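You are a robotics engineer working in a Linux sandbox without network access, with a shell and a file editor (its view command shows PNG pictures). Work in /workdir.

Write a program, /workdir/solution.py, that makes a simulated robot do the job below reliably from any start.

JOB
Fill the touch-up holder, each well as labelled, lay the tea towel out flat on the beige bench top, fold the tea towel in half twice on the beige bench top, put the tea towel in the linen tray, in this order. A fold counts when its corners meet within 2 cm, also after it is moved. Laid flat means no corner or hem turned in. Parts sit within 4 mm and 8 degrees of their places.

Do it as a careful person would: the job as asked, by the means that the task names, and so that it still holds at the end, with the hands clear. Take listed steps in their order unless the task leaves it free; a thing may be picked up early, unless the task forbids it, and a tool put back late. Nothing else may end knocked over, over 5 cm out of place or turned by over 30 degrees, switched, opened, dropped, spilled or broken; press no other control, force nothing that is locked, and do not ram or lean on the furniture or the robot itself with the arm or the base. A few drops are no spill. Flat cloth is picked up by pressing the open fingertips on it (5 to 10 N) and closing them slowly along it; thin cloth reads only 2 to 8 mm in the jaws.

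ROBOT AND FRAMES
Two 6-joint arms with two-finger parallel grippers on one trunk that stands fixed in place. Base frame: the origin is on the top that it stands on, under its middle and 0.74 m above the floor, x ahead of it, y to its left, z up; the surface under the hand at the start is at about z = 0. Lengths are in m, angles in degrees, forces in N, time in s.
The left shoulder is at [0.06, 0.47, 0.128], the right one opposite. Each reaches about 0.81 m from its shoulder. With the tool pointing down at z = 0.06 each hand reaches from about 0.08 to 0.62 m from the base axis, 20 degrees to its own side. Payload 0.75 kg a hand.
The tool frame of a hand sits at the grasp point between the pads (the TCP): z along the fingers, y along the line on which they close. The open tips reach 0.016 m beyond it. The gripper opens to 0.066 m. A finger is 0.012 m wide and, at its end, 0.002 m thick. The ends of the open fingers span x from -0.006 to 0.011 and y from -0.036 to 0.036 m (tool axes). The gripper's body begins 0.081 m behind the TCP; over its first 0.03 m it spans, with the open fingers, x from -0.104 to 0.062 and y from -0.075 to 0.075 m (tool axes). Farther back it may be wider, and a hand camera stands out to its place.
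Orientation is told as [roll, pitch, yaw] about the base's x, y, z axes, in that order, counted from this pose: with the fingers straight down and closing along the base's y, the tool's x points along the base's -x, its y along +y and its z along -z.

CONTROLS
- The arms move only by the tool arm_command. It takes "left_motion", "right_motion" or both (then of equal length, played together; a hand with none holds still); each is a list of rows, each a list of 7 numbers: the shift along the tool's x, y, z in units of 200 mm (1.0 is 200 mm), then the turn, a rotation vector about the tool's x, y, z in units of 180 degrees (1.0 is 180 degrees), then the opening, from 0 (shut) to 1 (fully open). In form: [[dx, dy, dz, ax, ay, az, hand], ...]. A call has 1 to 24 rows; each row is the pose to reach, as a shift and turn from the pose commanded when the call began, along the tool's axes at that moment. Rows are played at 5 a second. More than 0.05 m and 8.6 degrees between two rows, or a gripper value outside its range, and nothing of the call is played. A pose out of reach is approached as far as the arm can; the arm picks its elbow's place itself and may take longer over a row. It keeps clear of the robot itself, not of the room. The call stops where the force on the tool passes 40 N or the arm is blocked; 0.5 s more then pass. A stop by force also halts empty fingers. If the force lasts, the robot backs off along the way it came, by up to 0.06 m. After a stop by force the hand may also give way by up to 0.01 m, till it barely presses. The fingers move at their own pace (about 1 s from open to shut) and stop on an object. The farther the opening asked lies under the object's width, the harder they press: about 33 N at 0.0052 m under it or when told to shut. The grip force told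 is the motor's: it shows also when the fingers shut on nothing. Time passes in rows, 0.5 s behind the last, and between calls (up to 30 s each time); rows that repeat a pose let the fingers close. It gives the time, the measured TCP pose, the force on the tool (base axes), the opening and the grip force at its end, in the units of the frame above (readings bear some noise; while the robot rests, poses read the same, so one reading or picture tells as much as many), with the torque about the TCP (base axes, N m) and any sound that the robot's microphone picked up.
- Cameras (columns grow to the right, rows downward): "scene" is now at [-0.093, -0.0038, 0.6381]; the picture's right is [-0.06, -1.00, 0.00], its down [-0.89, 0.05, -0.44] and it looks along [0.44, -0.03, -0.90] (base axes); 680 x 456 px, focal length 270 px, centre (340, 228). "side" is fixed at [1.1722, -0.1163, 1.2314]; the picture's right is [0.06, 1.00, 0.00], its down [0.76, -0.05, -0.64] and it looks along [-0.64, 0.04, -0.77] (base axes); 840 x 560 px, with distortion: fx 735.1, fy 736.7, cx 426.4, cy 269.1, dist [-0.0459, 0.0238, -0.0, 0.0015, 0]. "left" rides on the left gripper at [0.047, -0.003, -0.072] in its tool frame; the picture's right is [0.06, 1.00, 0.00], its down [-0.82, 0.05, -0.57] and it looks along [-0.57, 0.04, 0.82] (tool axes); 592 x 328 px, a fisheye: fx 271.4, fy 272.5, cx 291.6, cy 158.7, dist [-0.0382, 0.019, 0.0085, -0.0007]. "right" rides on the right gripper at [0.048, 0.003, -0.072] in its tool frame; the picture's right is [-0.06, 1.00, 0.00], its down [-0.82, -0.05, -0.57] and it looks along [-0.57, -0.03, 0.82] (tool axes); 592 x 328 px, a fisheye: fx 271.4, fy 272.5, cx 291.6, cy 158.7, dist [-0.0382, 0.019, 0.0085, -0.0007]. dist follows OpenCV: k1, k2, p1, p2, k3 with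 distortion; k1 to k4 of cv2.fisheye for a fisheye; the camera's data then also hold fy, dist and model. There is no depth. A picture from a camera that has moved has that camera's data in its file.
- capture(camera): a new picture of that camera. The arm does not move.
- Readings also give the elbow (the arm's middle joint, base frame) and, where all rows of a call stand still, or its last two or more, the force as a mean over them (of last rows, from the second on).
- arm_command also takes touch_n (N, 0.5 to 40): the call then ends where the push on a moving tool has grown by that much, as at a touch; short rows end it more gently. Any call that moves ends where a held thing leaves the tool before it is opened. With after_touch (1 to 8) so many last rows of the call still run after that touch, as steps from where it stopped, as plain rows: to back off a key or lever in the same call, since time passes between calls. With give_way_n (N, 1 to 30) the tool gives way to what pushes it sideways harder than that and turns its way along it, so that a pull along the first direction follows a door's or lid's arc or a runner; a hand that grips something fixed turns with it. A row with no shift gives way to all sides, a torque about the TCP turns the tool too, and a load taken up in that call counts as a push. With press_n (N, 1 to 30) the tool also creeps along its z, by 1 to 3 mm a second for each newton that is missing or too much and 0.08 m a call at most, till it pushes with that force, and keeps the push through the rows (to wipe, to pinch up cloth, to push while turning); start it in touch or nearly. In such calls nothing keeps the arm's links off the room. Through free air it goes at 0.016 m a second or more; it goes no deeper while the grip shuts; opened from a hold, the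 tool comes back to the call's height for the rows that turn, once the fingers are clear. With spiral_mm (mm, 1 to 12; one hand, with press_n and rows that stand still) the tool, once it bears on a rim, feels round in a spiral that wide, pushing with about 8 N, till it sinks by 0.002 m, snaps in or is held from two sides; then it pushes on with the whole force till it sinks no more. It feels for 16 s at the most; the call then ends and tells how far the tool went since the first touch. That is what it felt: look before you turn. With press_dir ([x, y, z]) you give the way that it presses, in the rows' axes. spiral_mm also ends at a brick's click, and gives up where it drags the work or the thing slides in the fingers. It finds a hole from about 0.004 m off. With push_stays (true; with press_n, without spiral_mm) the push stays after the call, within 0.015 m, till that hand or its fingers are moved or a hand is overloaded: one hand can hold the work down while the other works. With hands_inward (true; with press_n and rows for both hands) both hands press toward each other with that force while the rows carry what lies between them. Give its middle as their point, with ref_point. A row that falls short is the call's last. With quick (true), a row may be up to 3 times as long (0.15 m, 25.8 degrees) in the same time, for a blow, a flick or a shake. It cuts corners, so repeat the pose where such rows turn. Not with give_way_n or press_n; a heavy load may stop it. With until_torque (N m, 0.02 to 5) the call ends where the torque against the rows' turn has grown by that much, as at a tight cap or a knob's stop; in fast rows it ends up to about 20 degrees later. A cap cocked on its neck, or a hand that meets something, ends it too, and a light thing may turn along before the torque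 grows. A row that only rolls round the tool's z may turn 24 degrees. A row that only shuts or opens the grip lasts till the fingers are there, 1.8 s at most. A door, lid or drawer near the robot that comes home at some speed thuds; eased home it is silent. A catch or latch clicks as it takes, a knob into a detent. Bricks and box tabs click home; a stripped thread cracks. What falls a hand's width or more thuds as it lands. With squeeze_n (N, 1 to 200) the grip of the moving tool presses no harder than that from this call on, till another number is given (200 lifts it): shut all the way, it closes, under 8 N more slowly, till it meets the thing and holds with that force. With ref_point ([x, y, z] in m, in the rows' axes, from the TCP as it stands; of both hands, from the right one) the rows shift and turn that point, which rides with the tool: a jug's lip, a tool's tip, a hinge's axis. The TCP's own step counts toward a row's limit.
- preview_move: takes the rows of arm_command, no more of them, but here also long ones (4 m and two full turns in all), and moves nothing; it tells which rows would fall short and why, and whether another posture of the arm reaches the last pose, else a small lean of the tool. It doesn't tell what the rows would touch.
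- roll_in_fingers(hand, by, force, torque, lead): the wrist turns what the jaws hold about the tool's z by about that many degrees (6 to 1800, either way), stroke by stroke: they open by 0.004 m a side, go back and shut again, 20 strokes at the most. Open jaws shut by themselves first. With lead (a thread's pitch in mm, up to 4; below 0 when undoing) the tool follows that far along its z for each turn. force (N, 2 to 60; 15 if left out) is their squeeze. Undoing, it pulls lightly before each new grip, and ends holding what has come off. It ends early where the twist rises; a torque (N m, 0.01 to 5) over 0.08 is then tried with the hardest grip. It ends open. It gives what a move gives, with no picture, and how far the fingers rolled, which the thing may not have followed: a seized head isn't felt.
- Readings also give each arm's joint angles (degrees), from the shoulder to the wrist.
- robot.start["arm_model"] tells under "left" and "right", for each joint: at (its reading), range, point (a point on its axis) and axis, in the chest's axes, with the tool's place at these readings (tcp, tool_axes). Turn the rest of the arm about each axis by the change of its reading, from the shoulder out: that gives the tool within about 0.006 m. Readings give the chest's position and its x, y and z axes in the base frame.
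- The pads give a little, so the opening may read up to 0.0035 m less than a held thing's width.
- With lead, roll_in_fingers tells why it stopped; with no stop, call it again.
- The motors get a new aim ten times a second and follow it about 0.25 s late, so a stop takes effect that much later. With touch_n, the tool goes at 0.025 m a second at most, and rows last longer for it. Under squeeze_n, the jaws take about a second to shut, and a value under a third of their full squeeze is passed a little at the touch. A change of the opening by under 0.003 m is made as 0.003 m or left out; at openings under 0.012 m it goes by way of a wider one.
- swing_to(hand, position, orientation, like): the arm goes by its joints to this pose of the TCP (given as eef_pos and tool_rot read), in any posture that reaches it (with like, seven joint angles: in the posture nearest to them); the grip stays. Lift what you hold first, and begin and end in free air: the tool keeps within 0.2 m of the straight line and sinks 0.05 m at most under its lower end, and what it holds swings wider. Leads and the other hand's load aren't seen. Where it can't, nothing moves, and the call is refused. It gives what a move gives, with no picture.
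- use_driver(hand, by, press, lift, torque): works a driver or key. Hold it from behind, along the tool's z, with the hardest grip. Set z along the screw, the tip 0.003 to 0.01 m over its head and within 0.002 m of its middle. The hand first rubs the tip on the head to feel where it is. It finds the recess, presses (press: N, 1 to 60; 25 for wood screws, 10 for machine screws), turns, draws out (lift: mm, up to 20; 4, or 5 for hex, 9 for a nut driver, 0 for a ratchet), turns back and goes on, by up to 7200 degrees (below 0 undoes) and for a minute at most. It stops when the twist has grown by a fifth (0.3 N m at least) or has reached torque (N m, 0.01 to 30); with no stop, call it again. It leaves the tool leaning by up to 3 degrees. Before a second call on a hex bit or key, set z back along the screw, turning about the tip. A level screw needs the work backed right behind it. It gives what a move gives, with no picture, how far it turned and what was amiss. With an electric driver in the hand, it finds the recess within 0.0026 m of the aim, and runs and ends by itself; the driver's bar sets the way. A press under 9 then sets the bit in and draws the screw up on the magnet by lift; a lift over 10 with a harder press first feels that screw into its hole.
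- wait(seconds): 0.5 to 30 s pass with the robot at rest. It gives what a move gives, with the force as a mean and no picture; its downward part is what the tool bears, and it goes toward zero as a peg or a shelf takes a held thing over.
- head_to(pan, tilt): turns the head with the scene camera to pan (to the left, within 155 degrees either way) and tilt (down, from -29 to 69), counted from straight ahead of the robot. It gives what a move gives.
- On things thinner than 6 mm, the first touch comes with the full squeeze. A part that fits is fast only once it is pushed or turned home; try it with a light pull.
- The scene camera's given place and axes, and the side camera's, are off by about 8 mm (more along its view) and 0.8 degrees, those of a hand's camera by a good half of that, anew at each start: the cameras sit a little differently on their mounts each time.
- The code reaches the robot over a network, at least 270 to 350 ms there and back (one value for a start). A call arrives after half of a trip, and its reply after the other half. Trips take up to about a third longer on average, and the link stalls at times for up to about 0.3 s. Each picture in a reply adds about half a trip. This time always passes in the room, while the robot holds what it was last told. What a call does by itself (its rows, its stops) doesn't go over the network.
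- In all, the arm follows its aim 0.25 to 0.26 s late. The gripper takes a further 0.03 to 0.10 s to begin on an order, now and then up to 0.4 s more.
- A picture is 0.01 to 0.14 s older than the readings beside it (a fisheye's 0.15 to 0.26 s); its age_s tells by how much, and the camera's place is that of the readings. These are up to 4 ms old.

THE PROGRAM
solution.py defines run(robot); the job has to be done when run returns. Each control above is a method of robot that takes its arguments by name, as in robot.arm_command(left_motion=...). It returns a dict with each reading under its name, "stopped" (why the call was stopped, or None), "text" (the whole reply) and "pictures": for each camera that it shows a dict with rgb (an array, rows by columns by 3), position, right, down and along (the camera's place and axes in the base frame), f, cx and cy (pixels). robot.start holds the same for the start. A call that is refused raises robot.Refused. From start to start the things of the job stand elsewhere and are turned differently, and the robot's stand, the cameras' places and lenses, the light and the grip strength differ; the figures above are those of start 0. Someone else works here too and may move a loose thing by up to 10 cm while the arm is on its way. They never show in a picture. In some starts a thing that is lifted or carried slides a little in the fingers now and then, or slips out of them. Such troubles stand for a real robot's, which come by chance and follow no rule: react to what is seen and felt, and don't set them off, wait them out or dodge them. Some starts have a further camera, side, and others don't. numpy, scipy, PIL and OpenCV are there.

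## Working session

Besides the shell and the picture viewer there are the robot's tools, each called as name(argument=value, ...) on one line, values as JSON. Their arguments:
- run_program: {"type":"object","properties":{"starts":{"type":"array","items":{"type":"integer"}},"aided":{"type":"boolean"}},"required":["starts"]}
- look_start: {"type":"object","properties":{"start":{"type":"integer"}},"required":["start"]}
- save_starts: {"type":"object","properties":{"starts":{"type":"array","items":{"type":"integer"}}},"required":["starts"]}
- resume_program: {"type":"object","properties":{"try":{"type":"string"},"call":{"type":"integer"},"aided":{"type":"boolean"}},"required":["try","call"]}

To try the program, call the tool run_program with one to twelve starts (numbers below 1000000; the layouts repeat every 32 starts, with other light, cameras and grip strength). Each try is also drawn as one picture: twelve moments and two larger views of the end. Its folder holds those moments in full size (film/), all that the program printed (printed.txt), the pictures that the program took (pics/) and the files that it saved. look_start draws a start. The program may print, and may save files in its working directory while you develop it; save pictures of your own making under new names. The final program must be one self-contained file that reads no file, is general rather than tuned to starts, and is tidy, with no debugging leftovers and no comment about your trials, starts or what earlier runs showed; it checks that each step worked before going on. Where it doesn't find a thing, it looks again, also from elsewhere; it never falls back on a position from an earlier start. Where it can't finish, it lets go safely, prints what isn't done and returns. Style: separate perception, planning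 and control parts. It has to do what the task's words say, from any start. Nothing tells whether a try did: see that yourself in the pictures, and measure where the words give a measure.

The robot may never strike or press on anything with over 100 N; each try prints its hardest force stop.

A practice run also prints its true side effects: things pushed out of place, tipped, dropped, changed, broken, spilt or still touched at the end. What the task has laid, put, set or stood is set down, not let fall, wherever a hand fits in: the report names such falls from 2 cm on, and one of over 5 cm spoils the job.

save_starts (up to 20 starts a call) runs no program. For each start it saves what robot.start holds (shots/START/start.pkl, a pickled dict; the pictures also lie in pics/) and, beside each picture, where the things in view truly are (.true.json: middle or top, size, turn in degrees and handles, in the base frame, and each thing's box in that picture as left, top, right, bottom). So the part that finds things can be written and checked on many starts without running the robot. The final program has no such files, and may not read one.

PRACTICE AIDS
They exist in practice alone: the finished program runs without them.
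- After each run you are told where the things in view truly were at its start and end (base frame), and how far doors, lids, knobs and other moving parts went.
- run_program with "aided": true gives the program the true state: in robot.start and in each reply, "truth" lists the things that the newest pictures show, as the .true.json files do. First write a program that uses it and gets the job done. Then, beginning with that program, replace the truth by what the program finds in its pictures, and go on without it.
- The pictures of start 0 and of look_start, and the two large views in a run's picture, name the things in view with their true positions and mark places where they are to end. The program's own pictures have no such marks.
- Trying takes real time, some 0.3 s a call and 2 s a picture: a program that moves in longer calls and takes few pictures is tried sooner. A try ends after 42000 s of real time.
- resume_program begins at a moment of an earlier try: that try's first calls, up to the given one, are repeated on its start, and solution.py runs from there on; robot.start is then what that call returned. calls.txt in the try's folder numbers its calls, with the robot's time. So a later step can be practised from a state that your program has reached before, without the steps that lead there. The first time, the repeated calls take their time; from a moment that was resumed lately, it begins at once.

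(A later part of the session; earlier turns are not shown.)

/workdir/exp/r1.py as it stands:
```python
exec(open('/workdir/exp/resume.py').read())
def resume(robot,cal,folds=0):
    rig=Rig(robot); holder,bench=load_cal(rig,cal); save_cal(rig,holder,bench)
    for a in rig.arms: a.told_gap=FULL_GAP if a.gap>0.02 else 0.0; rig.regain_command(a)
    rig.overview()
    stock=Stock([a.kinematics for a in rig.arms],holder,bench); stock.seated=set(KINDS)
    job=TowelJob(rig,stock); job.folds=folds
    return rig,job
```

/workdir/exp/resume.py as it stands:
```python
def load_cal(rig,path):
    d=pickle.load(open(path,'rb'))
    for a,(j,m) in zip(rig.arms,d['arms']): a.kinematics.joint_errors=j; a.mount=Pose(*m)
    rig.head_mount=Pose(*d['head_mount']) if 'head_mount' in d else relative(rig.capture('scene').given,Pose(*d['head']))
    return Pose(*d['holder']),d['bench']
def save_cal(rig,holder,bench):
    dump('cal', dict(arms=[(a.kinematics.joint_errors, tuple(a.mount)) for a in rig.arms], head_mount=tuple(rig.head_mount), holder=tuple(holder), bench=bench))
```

```bash
cd /workdir && cat src/41_control_cloth.py
```

```text
# ======================================================================================
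# Control: touching, pinching and laying cloth
# ======================================================================================

EMPTY_GAP = 0.0009
SHUT_GAP = 0.00025


class ClothHands:
    """The moves of the two hands on cloth."""

    def __init__(self, rig):
        self.rig, self.room = rig, None

    @staticmethod
    def hand(arm):
        return Hand(arm.kinematics, arm.aim)

    def both(self):
        return [self.hand(arm) for arm in self.rig.arms]

    def go_to(self, arm, goal, gap):
        """Takes an empty hand to a pose: over the bench if it points down, or else by its joints."""
        if max(arm.aim.R[2, 2], goal.R[2, 2]) > -0.35:
            route = arc(arm.kinematics, arm.aim, goal, 10)
        else:
            route = plan_transfer(self.room, self.hand(arm), goal, max(gap, arm.gap), self.hand(self.rig.other(arm)))
        stopped = self.rig.move(arm, *route, gap=gap, rest=2)
        self.rig.regain_command(arm)
        if stopped:
            raise Trouble(f"the {arm.side} arm was stopped on its way")

    def park(self, *arms):
        for arm in sorted(arms, key=lambda arm: arm.kinematics.mirror * arm.tip[1]):
            goal = parking_pose(arm.kinematics)
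            if length(arm.aim.p - goal.p) > 0.03:
                self.go_to(arm, goal, FULL_GAP)

    def rise(self, arms, height):
        self.rig.travel({arm: [moved(arm.aim, height * UP)] for arm in arms}, speed=0.1, rest=1)
        for arm in arms:
            self.rig.regain_command(arm)

    # Taking hold

    def touch(self, arm, goal):
        """Comes down from over the goal till the fingertips bear."""
        self.rig.home_in(arm, moved(goal, 0.018 * UP), speed=0.05)
        self.rig.home_in(arm, moved(goal, -0.012 * UP), touch_n=5)

    def press(self, arm, force, tilt=0.0):
        """Presses the fingertips down, after tilting the line between them by an angle; the push stays."""
        goal = pivoted(arm.command, tip_of(arm.command), np.append(np.zeros(3), tilt * self.tilt_axis(arm.command)))
        self.rig.play({arm: [goal] * 3}, {arm: [arm.told_gap] * 3}, press_n=force, press_dir=arm.down, push_stays=True)

    @staticmethod
    def tilt_axis(pose):
        return unit(np.cross(pose.R[:, 1], UP))

    def level(self, arm, force):
        """Presses, and tilts the hand till both fingertips bear about alike."""
        step, limits, nudge = 0.0, {}, np.radians(0.35)
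        hist = []  # dev
        for attempt in range(7):
            self.press(arm, force, step)
            tilt = np.arcsin(arm.pose.R[2, 1])
            lopsided = -(arm.torque @ self.tilt_axis(arm.pose)) / max(arm.force[2], 3.0) / (arm.gap / 2)
            hist.append('%.2f/%.2f/%.0f' % (np.degrees(tilt), lopsided, arm.force[2]))  # dev
            side, step = np.sign(lopsided), 0.0
            if abs(lopsided) < 0.5:
                if arm.force[2] <= 0.5 * force:
                    continue
                if abs(tilt) < 0.02:
                    break
            limits[side] = tilt
            if len(limits) == 2:
                step = -side * np.clip(np.ptp(list(limits.values())) / 2, 0.002, 0.008)
            else:
                step = -side * max(tilt * side + 0.5 * nudge, nudge * (1 + 0.5 * attempt))
        log('   level', arm.side, *hist, 'at', arm.tip)  # dev

    def shut(self, arms, force, lead=0.0):
        """Closes the fingers slowly along the cloth while they press on it, those of a second hand some way ahead."""
        for _ in range(5):
            course = np.arange(arms[0].gap + lead - 0.004, -0.004, -0.004) if arms[0].gap > 0.004 else np.zeros(1)
            gaps = {arm: np.clip(course - ahead, 0.0, arm.gap) for arm, ahead in zip(arms, (0.0, lead))}
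            way = dict(press_dir=arms[0].down) if len(arms) == 1 else {}
            stopped = self.rig.play({arm: [arm.command] * len(course) for arm in arms}, gaps, press_n=force, **way)
            if not stopped and max(arm.gap for arm in arms) < 0.01:
                return

    def catch(self, arm, dangle):
        """Comes up round a hanging corner and shuts the fingertips on it; backs off open if they took nothing."""
        under, around = (level_pose(arm.kinematics, point, 0.004)
                         for point in ((dangle.tip + dangle.middle) / 2 - 0.034 * UP, dangle.middle + 0.01 * UP))
        before = moved(under, -0.1 * under.R[:, 2])
        if min(self.room.for_hand(arm.kinematics, pose, FULL_GAP) for pose in (before, under)) < 0.02:
            return False
        for goal, speed in ((before, 0.2), (under, 0.12), (around, 0.08), (around, 0.08)):
            self.rig.home_in(arm, goal, speed=speed)
        log('   catch miss', ((arm.pose.p - around.p) @ around.R * 1000).round())  # dev
        self.rig.grip([arm], 0.0)
        self.rig.grip([arm], 0.0, rows=2)
        if arm.gap < EMPTY_GAP:
            self.rig.grip([arm], FULL_GAP)
            self.rig.home_in(arm, before, speed=0.15)
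            return False
        return True

    # Moving with the cloth

    @staticmethod
    def check_carried(arms, stopped):
        if any(arm.gap < SHUT_GAP for arm in arms):
            raise Trouble("the towel slipped out of the fingers")
        if stopped:
            raise Trouble("an arm was stopped with the towel")

    def carry(self, routes, speed, rest=0):
        """Takes holding hands along their routes."""
        self.check_carried(routes, self.rig.travel(routes, speed=speed, rest=rest))

    def carry_pair(self, routes, speed, rest=0):
        self.carry(dict(zip(self.rig.arms, routes)), speed, rest)

    def lay(self, routes):
        """Takes holding hands through their poses one by one, making up for how far they sag."""
        for poses in zip(*routes.values()):
            sags = [np.clip(arm.aim.p[2] - arm.pose.p[2], -0.005, 0.035) for arm in routes]
            steps = {arm: [moved(pose, sag * UP)] for arm, pose, sag in zip(routes, poses, sags)}
            stopped = self.rig.travel(steps, speed=0.08)
            if stopped and max(arm.tip[2] for arm in routes) < 0.065:
                return
            self.check_carried(routes, stopped)
            log('     lay', *[(arm.tip * 1000).round() for arm in routes], 'want z %.0f' % (tip_of(poses[0])[2] * 1000), *[arm.gap for arm in routes])  # dev

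    def pull_taut(self, step, longest, ease=0.002):
        """Draws the holding hands apart till the cloth holds them back, and eases off; returns their span."""
        left, right = self.rig.arms
        lags = []
        spans = []  # dev
        while length(left.tip - right.tip) < longest and len(lags) < 25:
            outward = at(unit((left.tip - right.tip)[:2]), 0.0)
            self.carry_pair([[moved(left.aim, step * outward)], [moved(right.aim, -step * outward)]], 0.03, rest=1)
            lags.append((left.command.p - left.read.p - right.command.p + right.read.p) @ outward)
            spans.append(length(left.tip - right.tip))  # dev
            if len(lags) > 2 and lags[-1] - min(lags[1:][-5:]) > 0.9 * step:
                self.carry_pair([[moved(left.aim, -ease * outward)], [moved(right.aim, ease * outward)]], 0.03)
                break
        log('   pull', np.round(spans, 3), np.round(lags, 4) * 1000, left.gap, right.gap)  # dev
        return length(left.tip - right.tip)

    def slide(self, routes, force):
        """Sets shut fingers on the cloth at the start of their routes and drags it along."""
        for arm, route in routes.items():
            self.go_to(arm, moved(route[0], HOVER * UP), 0.0)
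        for arm, route in routes.items():
            self.touch(arm, route[0])
        misses = {arm: arm.tip - tip_of(route[0]) for arm, route in routes.items()}
        for poses in list(zip(*routes.values()))[1:]:
            steps = {arm: [moved(pose, at(misses[arm], arm.tip[2] - tip_of(pose)[2]))] for arm, pose in zip(routes, poses)}
            if self.rig.travel(steps, speed=0.06, press_n=force):
                raise Trouble("an arm was stopped while it slid the towel")
        self.rise(list(routes), 0.04)

    def scoop(self, arm, scoop):
        """Slides the lower finger under a fold's edge and shuts the upper one onto it."""
        self.go_to(arm, moved(scoop.before, HOVER * UP), SCOOP_GAP)
        self.touch(arm, scoop.before)
        self.rig.grip([arm], SCOOP_GAP, rows=3, press_n=2, press_dir=arm.down)
        shares = np.arange(1, 9) / 8
        ahead = at(scoop.under.p - arm.pose.p, 0.0)
        self.rig.play({arm: [moved(arm.command, share * ahead) for share in shares]}, {arm: [SCOOP_GAP] * 8},
                      press_n=2, press_dir=arm.down)
        log('   under', ((arm.pose.p - scoop.under.p) * 1000).round(1))  # dev
        self.rig.play({arm: [moved(arm.command, share * (scoop.shut.p - scoop.under.p)) for share in shares]},
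                      {arm: SCOOP_GAP * (1 - shares)})
        self.rig.grip([arm], 0.0, rows=3)

    # Letting go

    def let_go(self, arms):
        self.rig.grip(arms, 0.05, rows=4)
        self.rise(arms, 0.08)

    def slip_off(self, arm, aside=0.0):
        """Lets go of a fold's edge that lies on the bench, and draws the fingers out of it."""
        self.rig.regain_command(arm)
        self.rig.move(arm, moved(arm.aim, 0.012 * UP), speed=0.01, gap=0.04)
        self.rig.move(arm, moved(arm.aim, aside - 0.04 * arm.aim.R[:, 2]), speed=0.04, rest=1)

    def give_up_hold(self):
        """Lowers whatever the hands still hold onto the lane, and lets go."""
        shut = [arm for arm in self.rig.arms if arm.told_gap == 0]
        routes = {}
        self.park(*(arm for arm in self.rig.arms if shut and arm not in shut and arm.tip[2] > 0.1))
        for arm in shut:
            if arm.tip[2] > 0.06:
                self.rig.regain_command(arm)
                lane = self.room.lane
                place = np.clip(arm.tip[:2], [0.2, lane - 0.2], [0.4, lane + 0.18])
                routes[arm] = holding_route(self.hand(arm), [at(place, max(0.7 * arm.tip[2], 0.06)), at(place, 0.05)])
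        if routes:
            self.rig.travel(routes, speed=0.12)
        if shut:
            self.rig.travel({arm: [moved(arm.aim, 0.012 * UP)] for arm in shut}, speed=0.01, gap=0.04)
        low = [arm for arm in self.rig.arms if arm.tip[2] < 0.08 or arm in shut]
        if low:
            self.rise(low, 0.05)
```

```bash
cd /workdir && cat src/23_see_towel.py
```

```text
# ======================================================================================
# Perception: the towel and the tray
# ======================================================================================

TOWEL_SIZE = np.array([0.435, 0.295])
PLAID_PITCH = 0.040
TRAY_HALF = np.array([0.1485, 0.1185])
TRAY_HEIGHT = 0.030
TRAY_FLOOR = 0.004
SHARP_CORNER, BLUNT_CORNER = np.radians([100, 120])
CORNER_SHARES = ((1, 1), (-1, 1), (-1, -1), (1, -1))

Tip = namedtuple("Tip", "p inward angle")


class Slab(namedtuple("Slab", "centre along size shortfall")):
    """The rectangle round a piece of cloth; shortfall is the farthest that the cloth stays inside its border."""

    def place(self, along, across):
        """The point at these shares, from -1 to 1, of the half length and the half width."""
        return self.centre + (along * self.size[0] * self.along + across * self.size[1] * left_of(self.along)) / 2

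    def corners(self):
        return np.array([self.place(*shares) for shares in CORNER_SHARES])

    def facing(self, way):
        """The same slab with its long axis pointing to the side of a direction."""
        return self._replace(along=self.along * np.copysign(1.0, self.along @ way))

    def pose(self):
        return flat_pose(self.centre, heading(self.along))


class Cloth:
    """The towel in a view, drawn on a level plane as if seen from straight above."""

    def __init__(self, view, chart, z=0.003):
        self.chart = chart
        colours, self.seen = chart.draw(view, view.colour, z)
        self.colours = colours * self.seen[..., None]
        blue, _ = blue_tint(self.colours)
        near_blue = ndimage.distance_transform_edt(blue < 0.04) * chart.cell < 0.008
        labels, _ = ndimage.label(ndimage.binary_opening((blue > -0.07) & near_blue & self.seen))
        blue_areas = np.bincount(labels[(blue > 0.04) & (labels > 0)], minlength=labels.max() + 1) * chart.cell ** 2
        self.mask = ndimage.binary_fill_holes(blue_areas[labels] > max(0.0006, 0.15 * blue_areas.max()))
        self.points = chart.places[self.mask]
        self.area = len(self.points) * chart.cell ** 2
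        DEV['cloth'] = self  # dev

    def tip_near(self, place, outward, reach=0.05):
        """The point of cloth that sticks out most near a place, or None if there is no cloth."""
        radius = 0.035
        points = self.points[length(self.points - place) < reach + radius]
        if (length(points - place) < reach).sum() < 20:
            return None
        for _ in range(4):
            near = points[length(points - place) < reach]
            ahead = near @ outward
            tip = near[ahead > ahead.max() - 0.001].mean(axis=0)
            behind = points[length(points - tip) < radius]
            outward = unit(tip - behind.mean(axis=0))
        return Tip(tip, -outward, 2 * len(behind) * (self.chart.cell / radius) ** 2)

    def corner_near(self, place, inward):
        """A corner by the sharp edge of its blue, with its angle just behind the tip; None if there is no cloth."""
        cell, depth = self.chart.cell, 0.01
        bridged = ndimage.distance_transform_edt(blue_tint(self.colours)[0] < 0.04) * cell < 0.006
        tight = self.mask & ndimage.binary_fill_holes(ndimage.distance_transform_edt(bridged) * cell > 0.0055)
        points = self.chart.places[tight & (length(self.chart.places - place) < 0.08)]
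        if len(points) < 200:
            return None
        behind = points @ inward - (points @ inward).min()
        angle = 2 * np.arctan((behind < depth).sum() * (cell / depth) ** 2)
        return Tip(points[behind < 0.0015].mean(axis=0), inward, angle)

    def tips(self):
        """The corners of the outline."""
        cells = int(0.03 / self.chart.cell)
        disc = (length(np.stack(np.indices((2 * cells + 1,) * 2), axis=-1) - cells) <= cells).astype(np.float32)
        share = cv2.filter2D((self.mask | ~self.seen).astype(np.float32), -1, disc / disc.sum())
        share[~self.mask] = 1.0
        tips = []
        for place in self.chart.places[(share == ndimage.minimum_filter(share, 2 * cells + 1)) & (share < 0.42)]:
            around = self.points[length(self.points - place) < 0.03].mean(axis=0)
            tip = self.tip_near(place, unit(place - around), 0.02)
            if tip and all(length(tip.p - other.p) > 0.02 for other in tips):
                tips.append(tip)
        return tips

    def distance_to(self, places):
        """How far places are from the cloth; nil where they are hidden."""
        return self.chart.read(ndimage.distance_transform_edt(self.seen & ~self.mask) * self.chart.cell, places)

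    def reach(self, place, way, inward):
        """How far the cloth goes on along a way from a place on its hem; None if its end is hidden."""
        steps = np.arange(0.06, 0.17, self.chart.cell)
        lines = place + np.arange(0.0, 0.04, 0.005)[:, None, None] * inward + steps[:, None] * way
        covered, seen = (self.chart.read(layer, lines) > 0.5 for layer in (self.mask, self.seen))
        _, ends = np.nonzero(covered[:, :-2] & ~covered[:, 1:-1] & seen[:, 2:])
        return np.median(steps[ends]) if len(ends) > 2 else None

    def slab(self):
        centre, size, degrees = cv2.minAreaRect(self.points.astype(np.float32))
        along = direction(np.radians(degrees + 90 * (size[1] > size[0])))
        slab = Slab(np.array(centre), along, np.sort(size)[::-1], 0.0)
        corners = slab.corners()
        border = np.linspace(corners, np.roll(corners, 1, axis=0), 40)
        return slab._replace(shortfall=self.distance_to(border).max())

    def redness(self):
        """Where the plaid's white lines are."""
        return self.colours[..., 0] / np.maximum(self.colours[..., 2], 1.0)

    def weave_along(self, way, region):
        """The share of the pattern in a region of the chart that comes from lines about along a direction."""
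        inner = region & ndimage.binary_erosion(self.mask, iterations=int(0.004 / self.chart.cell))
        if inner.sum() * self.chart.cell ** 2 < 0.004:
            return 0.0
        places, values = self.chart.places[inner], self.redness[inner] - self.redness[inner].mean()

        def share(slant):
            across = places @ left_of(direction(heading(way) + slant))
            rows = ((across - across.min()) / 0.003).astype(int)
            return (np.bincount(rows, values) ** 2 / np.maximum(np.bincount(rows), 1)).sum() / (values @ values)

        return max(map(share, np.radians(np.arange(-8, 9, 2))))

    def white_line(self, place, inward, depths):
        """A point abreast of a place and the direction of the plaid's nearest white line that runs inward; or None."""
        offsets = np.arange(-PLAID_PITCH / 2, PLAID_PITCH / 2, 0.00025)
        inner = ndimage.binary_erosion(self.mask & self.seen, iterations=int(0.003 / self.chart.cell))
        best = (0.12, None)
        for slant in np.radians(np.arange(-8, 9)):
            way = direction(heading(inward) + slant)
            places = place + offsets[:, None, None] * left_of(way) + np.arange(*depths, 0.002)[:, None] * way
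            valid = self.chart.read(inner, places) > 0.99
            count = valid.sum(axis=1)
            profile = (self.chart.read(self.redness, places) * valid).sum(axis=1) / np.maximum(count, 1)
            if (count > 8).mean() > 0.5:
                rise = ndimage.gaussian_filter1d(np.where(count > 8, profile - np.median(profile[count > 8]), 0.0), 8)
                if rise.max() > best[0]:
                    best = (rise.max(), (place + offsets[rise.argmax()] * left_of(way), way))
        return best[1]

    def line_at_hem(self, place, inward):
        """Where the plaid's white line that runs inward from near a place meets the hem; None if none shows."""
        found = self.white_line(place, inward, (0.008, 0.07))
        if found is None:
            return None
        line = found[0] + np.arange(-0.03, 0.03, 0.0005)[:, None] * found[1]
        covered = self.chart.read(self.mask, line) > 0.5
        return line[covered.argmax()] if covered.any() and not covered[0] else None


Hem = namedtuple("Hem", "fault left right far")


def hem_between(left, right, middle, fault=0.0):
    """A long hem; it is a far one if it lies beyond the cloth's middle."""
    blunt = sum(abs(tip.angle - SHARP_CORNER) for tip in (left, right))
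    fault += 0.5 * max(TOWEL_SIZE[0] - length(left.p - right.p), 0.0) + 0.02 * blunt
    return Hem(fault, left, right, (middle - right.p) @ left_of(left.p - right.p) > 0)


def long_hems(cloth):
    """The pairs of tips that look like the ends of a long hem which lies uppermost."""
    hems = []
    for left, right in itertools.combinations(sorted(cloth.tips(), key=lambda tip: -tip.p[1]), 2):
        span, hem = length(left.p - right.p), unit(left.p - right.p)
        if 0.34 < span < TOWEL_SIZE[0] + 0.025 and hem[1] > 0.45 and cloth.area > 0.052:
            inside = (cloth.chart.places - right.p) @ left_of(hem)
            inside *= np.sign(inside[cloth.mask].mean())
            outside = (inside[cloth.mask] < -0.025).mean()
            midway = np.abs((cloth.chart.places - right.p) @ hem - span / 2) < 0.25 * span
            weave = cloth.weave_along(hem, midway & (inside > 0.005) & (inside < 0.06))
            log('   hem? span %.3f outside %.2f weave %.2f' % (span, outside, weave), off(left.p), off(right.p))  # dev
            if outside < 0.36 and weave > 0.13 and inside[cloth.mask].max() > 0.175:
                hems.append(hem_between(left, right, cloth.points.mean(axis=0), -0.3 * min(weave, 0.35)))
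    return hems


def lies_flat(tips):
    """Whether these four corners are sharp and as far apart as the towel is long and wide."""
    places = np.array([tip.p for tip in tips])
    short = np.tile(TOWEL_SIZE, 2) - length(places - np.roll(places, -1, axis=0))
    log('  short', (short * 1000).round(), 'angles', np.degrees([c.angle for c in tips]).round())  # dev
    return (np.abs(short) < [0.026, 0.020] * 2).all() and max(tip.angle for tip in tips) < BLUNT_CORNER


class Drape:
    """The towel in a level view, as it hangs under a point."""

    def __init__(self, view, top):
        self.eye, self.top = view.pose.p, top
        rays = view.rays(np.stack(np.indices(view.blocked.shape)[::-1], axis=-1))
        toward = np.abs(wrap(heading(rays.T).T - heading(top - self.eye))) < 0.7
        blue, violet = blue_tint(ndimage.gaussian_filter(view.colour, (1, 1, 0)))
        blue[~toward | (view.blocked > 0)] = -1.0
        cyan = (blue > 0.03) & (violet < 0.51)
        mask = (blue > -0.015) & (ndimage.distance_transform_edt(~cyan) < 28)
        labels, _ = ndimage.label(ndimage.distance_transform_edt(~mask) < 7)
        sizes = np.bincount(labels[cyan], minlength=labels.max() + 1)
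        body = sizes[labels] >= max(sizes.max(), 300)
        by_finger = ndimage.binary_dilation(view.blocked, iterations=3) & (rays[..., 2] > 0.05)
        cut_off = np.isin(labels, labels[by_finger & (ndimage.distance_transform_edt(~body) < 100)])
        mask &= body | (cut_off & (sizes[labels] > 4))
        self.rays = rays[mask]
        im = np.where(view.blocked[..., None] > 0, view.rgb // 2, view.rgb).astype(np.uint8); im[mask ^ ndimage.binary_erosion(mask)] = (255, 0, 0)  # dev
        for c in view.project(corners()): cv2.circle(im, (int(np.clip(c[0], -99, 999)), int(np.clip(c[1], -99, 999))), 3, (255, 0, 255), 1)  # dev
        show('drape', im); dump('drape', dict(view=view_state(view), top=top, truth=corners())); self.im = im; self.view = view  # dev

    def height(self):
        """The height of its lowest point, if that is straight under the top."""
        return self.eye[2] + length((self.top - self.eye)[:2]) * (self.rays[:, 2] / length(self.rays[:, :2])).min()

    def fan(self, axes):
        """For each ray to the cloth: how far the plane through it and the first axis is raised, and its slope in it."""
        aside, ahead, up = (self.rays @ axes).T
        return np.arctan2(up, ahead), aside / np.hypot(up, ahead)


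Dangle = namedtuple("Dangle", "tip middle doubt")


def lowest_corner(first, second):
    """The hanging towel's lowest tip and its middle a bite further up, from two drapes seen side by side.

    Its doubt is how far the two disagree on the tip's height.
    """
    def middle_slope(rises, slopes, rise):
        rise, lowest = max(rise, rises.min() + 0.01), slopes[rises.argmin()]
        cut = slopes[(np.abs(rises - rise) < 0.015) & (np.abs(slopes - lowest) < 0.05 + 1.5 * (rise - rises.min()))]
        return (cut.min() + cut.max()) / 2 if len(cut) else lowest

    def point_at(rise):
        a, b = (middle_slope(*fan, rise) for fan in fans)
        return first.eye + axes @ [a, np.cos(rise), np.sin(rise)] * length(base) / max(a - b, 0.01)

    base, toward = second.eye - first.eye, first.top - first.eye
    ahead = unit(np.cross(UP, base) * (np.cross(UP, base) @ toward))
    axes = np.column_stack([unit(base), ahead, unit(UP - unit(base) * unit(base)[2])])
    fans = first.fan(axes), second.fan(axes)
    lowest, doubted = sorted(rises.min() for rises, _ in fans)
    tip = point_at(lowest)
    distance = np.clip((tip - first.eye) @ ahead, 0.12, 0.32)
    middle = point_at(lowest + 0.023 / distance)
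    slant = (middle - tip)[:2]
    return Dangle(tip, tip + at(unit(slant) * min(length(slant), 0.025), 0.023), (doubted - lowest) * distance)


def tray_parts(tray):
    sides = np.array([-1, 1])
    return [placed(tray, box(TRAY_HALF[0] * sides, TRAY_HALF[1] * sides, (0.0, TRAY_HEIGHT)))]


def search_tray(view, bench, centre, reach, yaws, cell):
    """The tray's pose within reach of a place, by its pale inside and its bright rim, and how well they show."""
    stamp = Chart.around((0, 0), 0.21, cell)
    chart = Chart.around(centre, reach + 0.21, cell)
    colours, seen = chart.draw(view, view.colour, TRAY_HEIGHT)
    blue, _ = blue_tint(colours)
    light = np.log(colours.sum(axis=-1) + 30)
    over_bench = view.on_level(view.project(at(chart.places, TRAY_HEIGHT)), 0.0)[..., 0] < bench[0] - 0.01
    seen = ndimage.binary_erosion(seen, iterations=3) & (blue < 0.0)
    pale = np.clip((blue + 0.105) / 0.02, -1, 1) * (seen & over_bench)
    bright = np.clip((light - ndimage.gaussian_filter(light, 0.004 / cell)) / 0.04, -1, 1) * seen
    best = (-np.inf, None)
    for yaw in yaws:
        out = (np.abs(stamp.places @ about_z(yaw)[:2, :2]) - TRAY_HALF).max(axis=-1)
        zones = [(pale, (out < -0.004) & (out > -0.04), 0.25), (pale, (out > 0.004) & (out < 0.035), -0.25),
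                 (bright, np.abs(out) <= max(cell / 2, 0.001), 0.5)]
        score = sum(weight * cv2.matchTemplate(feature.astype(np.float32), (zone / zone.sum()).astype(np.float32),
                                               cv2.TM_CCORR) for feature, zone, weight in zones)
        index = np.unravel_index(score.argmax(), score.shape)
        if score[index] > best[0]:
            best = (score[index], flat_pose(chart.low + cell * np.array(index) - stamp.low, yaw))
    return best[1], best[0]


def find_tray(view, bench, centre=(0.38, -0.46), reach=0.2):
    """The tray's pose, with its long side about along x, or None."""
    rough, _ = search_tray(view, bench, centre, reach, np.radians(np.arange(-24, 25, 4)), 0.004)
    yaws = heading(rough.R[:, 0]) + np.radians(np.arange(-3, 3.1, 1))
    tray, score = search_tray(view, bench, rough.p, 0.016, yaws, 0.002)
    log('  tray', tray.p, '%.1f %.2f' % (np.degrees(heading(tray.R[:, 0])), score))  # dev
    return tray if score > 0.25 else None
def draw_cloth(cloth, tips=(), slab=None, marks=(), size=360):  # dev
    im = np.clip(cloth.colours, 0, 255).astype(np.uint8).copy(); im[cloth.mask ^ ndimage.binary_erosion(cloth.mask)] = (255, 0, 0)  # dev
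    P = lambda p: tuple(int(round(x)) for x in ((np.asarray(p)[:2] - cloth.chart.low) / cloth.chart.cell)[::-1])  # dev
    for t in tips: cv2.line(im, P(t.p), P(t.p + 0.03 * t.inward), (0, 255, 0), 1)  # dev
    if slab is not None: cv2.polylines(im, [np.array([P(c) for c in slab.corners()])], True, (255, 255, 0), 1)  # dev
    for m in marks: cv2.circle(im, P(m), 3, (255, 0, 255), 1)  # dev
    return im[::-1, ::-1]  # dev
```

```bash
cd /workdir && python3 dev/tl.py '088*'
```

```text
088_start32 !the cavity paint pot is not where it was { F@374 
   [234 374] f0 open 0.22: H Er2.6 C.305 C.422 C.449 laid 
   [315 551] f0 open 0.58: H1 Tl2.6 Tr3.0 laid 
   [361 643] f0 open 0.81: H1 Tl3.0 Tr2.2 laid 
   [406 728] f0 open 0.71: H-1,1,1 Tl1.9 Tr2.6 laid 
   [452 822] f0 open 0.9: H El1.9 miss miss C.314 !the towel slipped out of the fingers 
   [523 960] f0 open 0.41: H Er2.6 C.435 C.390 C.396 C.394 laid
088_start33 !the sanding paste pot is not where it was  F@388 
   [237 388] f0 open 0.22: H Er11.2 C.330 C.438 laid 
   [300 515] f0 open 0.54: H1,1 Tl4.0 Tr2.2 laid 
   [347 604] f0 open 0.42: H El5.5 C.363 C.418 miss C.412 laid 
   [450 814] f0 open 0.57: H1 Tl2.5 Tr2.5 laid 
   [493 898] f0 open 0.99: [ 7 18 13 9 ][113 110 111 106 ] SHUT [0.003, 0.003] 
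   [555 1004] f1 open 0.52: 
   [574 1045] f1 open 0.51: strip 01 2 32 4 03 429 12 426 02 426 13 429 SHUT [0.0025, 0.0037] !the fold's line was not pinched evenly and 
   [632 1140] f1 open 0.47: 
   [645 1172] f1 open 0.48: strip 01 2 32 6 03 406 12 399 02 400 13 405 SHUT [0.005, 0.0047] 
   [694 1271] f2 open 0.28: packet 01 7 32 9 03 30 12 20 02 23 13 25 
   [723 1331] f2 open 0.27: packet 01 2 32 21 03 18 12 7 02 5 13 17 DONE@1341
088_start34 
088_start36 F@382 
   [240 382] f0 open 0.25: H Er10.2 C.340 C.419 C.394 C.400 laid 
   [349 595] f0 open 0.54: H1 Tl2.2 Tr4.0 laid 
   [391 676] f0 open 0.81: H-1,1,1 Tl2.2 Tr2.2 laid 
   [434 771] f0 open 1.0: [16 7 12 13 ][109 111 100 110 ] SHUT [0.0025, 0.0025] 
   [492 866] f1 open 0.52: 
   [511 906] f1 open 0.51: strip 01 7 32 4 03 420 12 420 02 420 13 421 SHUT [0.0047, 0.0034] 
   [575 1018] f2 open 0.26: packet 01 9 32 3 03 2 12 13 02 5 13 10 
   [604 1077] f2 open 0.26: packet 01 9 32 3 03 4 12 12 02 6 13 9 DONE@1086
088_start37 F@394 
   [240 394] f0 open 0.24: H Er4.2 C.324 miss C.437 laid 
   [316 544] f0 open 0.6: H1 Tl2.2 Tr2.6 laid 
   [359 649] f0 open 0.99: [ 4 10 16 11 ][106 104 110 105 ] SHUT [0.0026, 0.0026] 
   [428 762] f1 open 0.51: 
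   [447 803] f1 open 0.51: strip 01 6 32 4 03 432 12 424 02 429 13 427 SHUT [0.0034, 0.0043] 
   [528 936] f2 open 0.26: packet 01 6 32 4 03 5 12 6 02 8 13 4 
   [558 1000] f2 open 0.27: packet 01 8 32 4 03 6 12 6 02 10 13 4 DONE@1009
088_start38 !the sanding paste pot is not where it was  F@373 
   [235 373] f0 open 0.25: H Er3.4 miss C.327 C.417 C.420 laid 
   [339 576] f0 open 0.58: H1 Tl3.0 Tr2.3 laid 
   [388 663] f0 open 0.82: H-1,1 Tl2.3 Tr2.3 laid 
   [435 761] f0 open 1.0: [28 5 12 13 ][109 109 102 91 ] H1,-1 Tl2.3 Tr2.3 laid 
   [486 852] f0 open 0.96: [16 9 58 13 ][108 108 109 163 ] H-1,1 Tl2.3 Tr2.3 laid 
   [533 945] f0 open 1.0: [21 10 18 10 ][109 108 110 103 ] SHUT [0.0027, 0.0027] 
   [594 1042] f1 open 0.51: 
   [613 1082] f1 open 0.51: strip 01 9 32 4 03 415 12 420 02 419 13 416 SHUT [0.0049, 0.0034] 
   [670 1180] f2 open 0.26: packet 01 10 32 8 03 12 12 5 02 10 13 8 
   [701 1242] f2 open 0.27: packet 01 10 32 5 03 11 12 5 02 10 13 9 DONE@1251
088_start39 F@399 
   [246 399] f0 open 0.26: H Er7.2 C.293 C.423 C.432 laid 
   [327 574] f0 open 0.56: H1 Tl2.4 Tr2.8 laid !the left arm was stopped on its way 
   [381 676] f0 open 0.81: H1 Tl0.0 Tl0.0 Tl2.4 Tr2.4 laid 
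   [463 805] f0 open 0.98: [ 7 23 24 13 ][104 98 97 101 ] H-1,1 Tl2.4 Tr2.4 laid 
   [511 907] f0 open 0.93: H1,-1 Tl2.4 Tr2.4 laid 
   [560 996] f0 open 0.97: [11 19 17 12 ][105 112 109 116 ] SHUT [0.0032, 0.0024] 
   [630 1112] f1 open 0.51: 
   [649 1153] f1 open 0.51: strip 01 5 32 6 03 417 12 423 02 422 13 417 SHUT [0.0048, 0.0036] 
   [730 1286] f2 open 0.26: packet 01 4 32 4 03 8 12 6 02 6 13 10 
   [759 1347] f2 open 0.27: packet 01 4 32 5 03 8 12 6 02 5 13 10 DONE@1356
088_start40 F@390 
   [237 390] f0 open 0.21: H Er3.7 C.327 C.439 laid 
   [300 522] f0 open 0.58: H1 Tl3.5 Tr2.2 laid 
   [349 619] f0 open 0.78: H-1,1 Tl2.4 Tr3.3 laid 
   [395 717] f0 open 0.97: H1,-1,-1 Tl2.2 Tr2.2 laid 
   [436 792] f0 open 0.97: [14 47 29 20 ][110 130 92 111 ] H-1,1 Tl2.6 Tr2.2 laid 
   [485 899] f0 open 0.98: H1,-1,-1 Tl2.2 Tr2.2 laid 
   [530 984] f0 open 0.98: [16 49 29 17 ][106 134 94 112 ] H-1,1 Tl2.6 Tr2.2 laid
088_start41 !the fingers met something on the way to th !the primer pot is not in the fingers {'nam F@423 
   [258 423] f0 open 0.24: H Er6.8 C.374 C.414 C.418 !the towel slipped out of the fingers 
   [334 576] f0 open 0.44: H Er2.2 C.380 C.390 C.393 C.402 laid 
   [447 787] f0 open 0.56: H1 Tl2.8 Tr2.2 laid 
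   [495 874] f0 open 0.83: H-1,1 Tl2.0 Tr3.2 laid 
   [538 967] f0 open 1.0: [14 11 17 12 ][107 97 112 95 ] SHUT [0.0026, 0.0026] 
   [596 1062] f1 open 0.51: 
   [615 1102] f1 open 0.51: strip 01 8 32 7 03 420 12 421 02 414 13 427 SHUT [0.0024, 0.0036] !the fold's line was not pinched evenly and 
   [668 1186] f1 open 0.5: 
   [681 1216] f1 open 0.51: strip 01 11 32 4 03 426 12 433 02 423 13 436 SHUT [0.0028, 0.0028] !the fold's line was not pinched evenly and
088_start43 F@376 
   [240 376] f0 open 0.22: H Er5.2 miss C.331 C.410 C.422 laid 
   [346 568] f0 open 0.59: H1 Tl2.3 Tr2.6 laid 
   [400 674] f0 open 0.63: H1 Tl2.9 Tr2.3 laid 
   [445 759] f0 open 0.75: H1,-1,1 Tl2.3 Tr2.4 laid 
   [492 851] f0 open 0.71: H-1,1,1 El2.3 C.422 C.377 C.402 C.412 laid
088_start52 F@369 
   [240 369] f0 open 0.22: H Er4.1 C.334 C.412 C.431 laid 
   [321 523] f0 open 0.6: H1,1,1 Tl2.9 Tr2.5 laid 
   [369 610] f0 open 0.66: H1,1 Tl7.1 Tr3.2 laid 
   [415 696] f0 open 0.66: H1,-1,1 Tl4.6 Tr2.7 laid 
   [459 776] f0 open 0.67: H-1,1,1 El4.8 C.312 C.386 C.389 C.391 laid 
   [572 980] f0 open 0.55: H1 Tl2.4 Tr2.4 laid
088_start54 F@358 
   [231 358] f0 open 0.19: H Er8.4 C.317 C.401 C.414 laid 
   [316 530] f0 open 0.59: H1 Tl2.2 Tr3.1 laid 
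   [359 606] f0 open 0.96: [ 4 14 26 30 ][ 99 101 113 137 ] H-1,1 Tl2.2 Tr2.2 laid 
   [406 705] f0 open 0.94: [25 39 11 36 ][124 142 112 108 ] H1,-1 Tl2.2 Tr2.5 laid 
   [457 798] f0 open 0.98: [34 28 9 54 ][111 164 112 136 ] H1,-1 Tl2.2 Tr2.2 laid 
   [510 893] f0 open 0.94: H-1,1 Tl1.9 Tr2.8 laid 
   [553 984] f0 open 0.98: [31 19 11 12 ][ 97 134 110 109 ] H1,-1 Tl2.2 Tr3.1 laid
```

```bash
cd /workdir && ls runs/088_start33 | grep -v '^d0\|^s0' | head -20; cat dev/t91.py; cd dev && python3 t91.py '088*'; python3 t91.py '084*'; grep -h -A1 "^.*\(strip\|packet\) TRUE" ../runs/088_start33/log.txt | cut -c1-260
```

```text
calls.txt
film
film.png
log.txt
pics
printed.txt
solution.py
v0009_cal.jpg
v0011_cal.jpg
v0013_cal.jpg
v0015_cal.jpg
v0017_cal.jpg
v0019_cal.jpg
v0021_cal.jpg
v0026_cal.jpg
v0028_cal.jpg
v0030_cal.jpg
v0032_cal.jpg
v0034_cal.jpg
v0036_cal.jpg
import sys,re
from util import *
for d in sorted(sum((glob.glob('/workdir/runs/'+a) for a in sys.argv[1:]),[])):
    on=False
    for l in open(d+'/log.txt'):
        m=re.match(r'\[(\d+) (\d+)\] +(.*)',l)
        if not m: continue
        c,t,s=m.groups()
        if s.startswith('VARIANT'): print('\n',s,end='')
        if s.startswith('strip TRUE'):
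            C=np.array(eval(re.search(r'\[\[.*\]\]',s)[0])); on=True
            A,B=C[[0,3]],C[[1,2]]
            top,bot=(A,B) if A[:,2].sum()>B[:,2].sum() else (B,A)
            o=np.argsort(top[:,0]); top,bot=top[o],bot[o]
            u=unit((top[1]-top[0])[:2].astype(float)); R=np.column_stack([u,left_of(u)])
            print('\n',d.split('/')[-1],c,'top-bot near',((top[0]-bot[0])[:2]@R).round(),'far',((top[1]-bot[1])[:2]@R).round(),'len %.0f'%length(top[1]-top[0]),end=' '); last={}
        elif on and s.startswith('size'): print(re.search(r'\[.*?\] shortfall \d+',s)[0],end=' ')
        elif on and s.startswith('CENTRE'): print(s[19:],end=' ')
        elif on and s.startswith('level'): last['lv'+s.split()[1]]=s.split(' at ')[0].split()[-1]
        elif on and s.startswith('ASTRIDE'): k=s.split()[1]; last[k]=last.get(k,[])+[s.split()[2]]; last['j'+k]=re.search(r'\[.*\]',s)[0]
        elif on and s.startswith('SHUT'): print('L',len(last.get('left',[])),last.get('left',[0])[-1],last.get('jleft'),last.get('lvleft'),'R',len(last.get('right',[])),last.get('right',[0])[-1],s,end=''); on=False

 088_start33 576 top-bot near [ 3. -2.] far [ 0. -1.] len 426 [438. 145.] shortfall 11 2.9 gap 0.048 L 3 0.7 [-5.6  0.4] 0.36/-0.05/9 R 2 0.0 SHUT [0.0025, 0.0037]
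 088_start33 647 top-bot near [6. 1.] far [-1. -1.] len 399 [413. 152.] shortfall 13 7.6 gap 0.048 L 1 1.0 [4.6 4. ] -0.28/0.39/9 R 1 -1.0 SHUT [0.005, 0.0047]
 088_start36 513 top-bot near [ 0. -2.] far [1. 2.] len 420 [434. 147.] shortfall 11 1.6 gap 0.048 L 3 0.7 [3.1 3.5] -0.43/0.18/7 R 1 -1.0 SHUT [0.0047, 0.0034]
 088_start37 449 top-bot near [ 3. -1.] far [-5. -2.] len 424 [441. 147.] shortfall 9 3.6 gap 0.048 L 3 0.0 [-10.8   0.3] 0.14/0.46/11 R 3 -3.0 SHUT [0.0034, 0.0043]
 088_start38 615 top-bot near [4. 0.] far [-1. -3.] len 415 [436. 149.] shortfall 14 1.5 gap 0.048 L 2 0.5 [-3.   1.8] 0.13/-0.30/8 R 1 -1.3 SHUT [0.0049, 0.0034]
 088_start39 651 top-bot near [ 5. -3.] far [-1. -4.] len 417 [432. 147.] shortfall 11 1.9 gap 0.048 L 2 -0.5 [-4.2  0.2] 0.06/-0.22/9 R 4 0.7 SHUT [0.0048, 0.0036]
 088_start41 617 top-bot near [-6.  2.] far [-7. -2.] len 420 [436. 149.] shortfall 8 4.0 gap 0.048 L 4 1.5 [-12.2   0.3] 0.01/0.21/10 R 1 -2.5 SHUT [0.0024, 0.0036]
 088_start41 683 top-bot near [-3.  2.] far [-10.  -0.] len 426 [439. 149.] shortfall 14 3.2 gap 0.048 L 4 1.0 [-12.3  -0.2] 0.31/-0.27/8 R 2 0.3 SHUT [0.0028, 0.0028]
 084_start39 524 top-bot near [-3. -1.] far [ 0. -1.] len 423 [434. 146.] shortfall 13 2.7 gap 0.048 L 2 0.7 [-3.4  0.9] 0.30/-0.48/8 R 1 -2.5 SHUT [0.0024, 0.0032]
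 084_start39 576 top-bot near [-3. -2.] far [-1. -0.] len 413 [415. 155.] shortfall 23 -3.7 gap 0.048 L 1 1.0 [5.7 6.5] -0.57/0.04/8 R 2 0.7 SHUT [0.0064, 0.004][576 1050] strip TRUE [[532, 40, 1], [532, 39, 3], [107, 63, 3], [104, 65, 1]] 01 2 32 4 03 429 12 426 02 426 13 429 open 0.51 top 0.01
[576 1050]   size [438. 145.] shortfall 11 turn -3.5 [ 0.3139 -0.0154]
--
[647 1177] strip TRUE [[516, 47, 1], [515, 46, 3], [116, 65, 3], [110, 64, 1]] 01 2 32 6 03 406 12 399 02 400 13 405 open 0.48 top 0.025
[647 1177]   size [413. 152.] shortfall 13 turn -2.5 [ 0.3111 -0.0143]
--
[696 1276] packet TRUE [[554, 64, 1], [559, 61, 5], [558, 41, 1], [566, 37, 1]] 01 7 32 9 03 30 12 20 02 23 13 25 open 0.28 top 0.019
[696 1276]   size [226. 168.] shortfall 14 turn -4.8 [ 0.4601 -0.0201]
--
[725 1336] packet TRUE [[489, -378, 7], [490, -379, 9], [484, -379, 5], [499, -393, 5]] 01 2 32 21 03 18 12 7 02 5 13 17 open 0.27 top 0.024
[725 1336]   size [239. 167.] shortfall 12 turn 6.4 [ 0.3961 -0.469 ]
```

```bash
cd /workdir && cat exp/var.py | head -40; ls -lt exp | head -14; cd dev; python3 t91.py '07*' '08[0-7]*' | cut -c1-230
```

```text
exec(open('/workdir/exp/r1.py').read())
import fcntl
def variant():
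    with open('/workdir/tmp/queue.txt','r+') as f:
        fcntl.flock(f,fcntl.LOCK_EX); lines=f.read().splitlines(); f.seek(0); f.truncate(); f.write('\n'.join(lines[1:])+'\n')
    v=eval('dict(%s)'%(lines[0] if lines else '')); print('VARIANT',lines[:1]); return v
total 300
-rw-r--r-- 1 agent agent   184 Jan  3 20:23 cap.py
-rw-r--r-- 1 agent agent  1836 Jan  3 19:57 strokelib.py
-rw-r--r-- 1 agent agent   465 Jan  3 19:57 s1.py
-rw-r--r-- 1 agent agent  2752 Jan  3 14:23 catch1.py
-rw-r--r-- 1 agent agent  1064 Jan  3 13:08 fr.py
-rw-r--r-- 1 agent agent   695 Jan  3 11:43 f2.py
-rw-r--r-- 1 agent agent   335 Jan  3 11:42 var.py
-rw-r--r-- 1 agent agent  1059 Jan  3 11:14 h1.py
-rw-r--r-- 1 agent agent  2194 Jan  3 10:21 g1.py
-rw-r--r-- 1 agent agent  1126 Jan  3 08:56 pv.py
-rw-r--r-- 1 agent agent   505 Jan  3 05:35 resume.py
-rw-r--r-- 1 agent agent   189 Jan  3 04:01 r2.py
-rw-r--r-- 1 agent agent  1796 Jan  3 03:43 f3.py

 070_start0 87 top-bot near [-2. -1.] far [-4.  1.] len 430 [436. 144.] shortfall 8 L 0 0 None 0.59/0.18/4 R 0 0 SHUT [0.0076, 0.0045]Traceback (most recent call last):
  File "/workdir/dev/t91.py", line 5, in <module>
    for l in open(d+'/log.txt'):
             ~~~~^^^^^^^^^^^^^^
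FileNotFoundError: [Errno 2] No such file or directory: '/workdir/runs/072_start6/log.txt'
```

```bash
cd /workdir && cat exp/f2.py exp/r1.py; cd dev; sed -i 's/^    on=False$/    on=False\n    if not os.path.exists(d+"\/log.txt"): continue/; s/^import sys,re/import sys,re,os/' t91.py; python3 t91.py '07*' '08[0-7]*' | cut -c1-230
```

```text
exec(open('/workdir/exp/var.py').read())
def run(robot):
    global SECOND_FOLD
    v=variant(); DEV['lenient']=True; DEV.update(v)
    rig,job=resume(robot,'/workdir/runs/073_start3/d0043_cal.pkl',1)
    base=SECOND_FOLD=SECOND_FOLD._replace(**v.get('fold',{}))
    if v.get('undo'): SECOND_FOLD=base._replace(least_gaps=(0.02,0.02))
    for i in range(7):
        try:
            cloth=job.watch.survey()
            if job.folds==2: job.folding.inspect_packet(cloth.slab(),0); break
            if job.folds==0: break
            job.step(cloth); job.hands.park(*rig.arms)
        except Trouble as t:
            log('TROUBLE',t); side_shot(rig,'trouble'); job.withdraw(); SECOND_FOLD=base
exec(open('/workdir/exp/resume.py').read())
def resume(robot,cal,folds=0):
    rig=Rig(robot); holder,bench=load_cal(rig,cal); save_cal(rig,holder,bench)
    for a in rig.arms: a.told_gap=FULL_GAP if a.gap>0.02 else 0.0; rig.regain_command(a)
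    rig.overview()
    stock=Stock([a.kinematics for a in rig.arms],holder,bench); stock.seated=set(KINDS)
    job=TowelJob(rig,stock); job.folds=folds
    return rig,job

 070_start0 87 top-bot near [-2. -1.] far [-4.  1.] len 430 [436. 144.] shortfall 8 L 0 0 None 0.59/0.18/4 R 0 0 SHUT [0.0076, 0.0045]
 073_start10 599 top-bot near [-0.  3.] far [-1. -2.] len 419 [435. 153.] shortfall 11 L 0 0 None 0.45/0.20/9 R 0 0 SHUT [0.0025, 0.005]
 073_start3 412 top-bot near [-1.  2.] far [-6.  1.] len 432 [436. 147.] shortfall 4 L 0 0 None 0.19/0.13/9 R 0 0 SHUT [0.0044, 0.0034]
 VARIANT ['gap=0.054']
 074_start3 6 top-bot near [-2.  3.] far [-5.  0.] len 432 L 0 0 None None R 0 0 SHUT 0.0031 [ 0.2751 -0.0912  0.0017]
 VARIANT ['gap=0.066,press=10']
 075_start3 6 top-bot near [-2.  3.] far [-5.  0.] len 432 L 0 0 None None R 0 0 SHUT 0.0031 [ 0.2751 -0.0892  0.0017]
 VARIANT ['gap=0.066,press=5']
 076_start3 6 top-bot near [-2.  3.] far [-5.  0.] len 432 L 0 0 None None R 0 0 SHUT 0.0041 [ 0.2749 -0.0906  0.0019]
 VARIANT ['gap=0.064,press=8,off=(-0.025,0.004)']
 077_start3 6 top-bot near [-2.  3.] far [-5.  0.] len 432 L 0 0 None None R 0 0 SHUT 0.0037 [ 0.2493 -0.0858  0.002 ]
 080_start3 25 top-bot near [-2.  2.] far [-6.  1.] len 429 [436. 149.] shortfall 6 Traceback (most recent call last):
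  File "/workdir/dev/t91.py", line 21, in <module>
    elif on and s.startswith('ASTRIDE'): k=s.split()[1]; last[k]=last.get(k,[])+[s.split()[2]]; last['j'+k]=re.search(r'\[.*\]',s)[0]
                                                                                                            ~~~~~~~~~~~~~~~~~~~~~~^^^
TypeError: 'NoneType' object is not subscriptable
```

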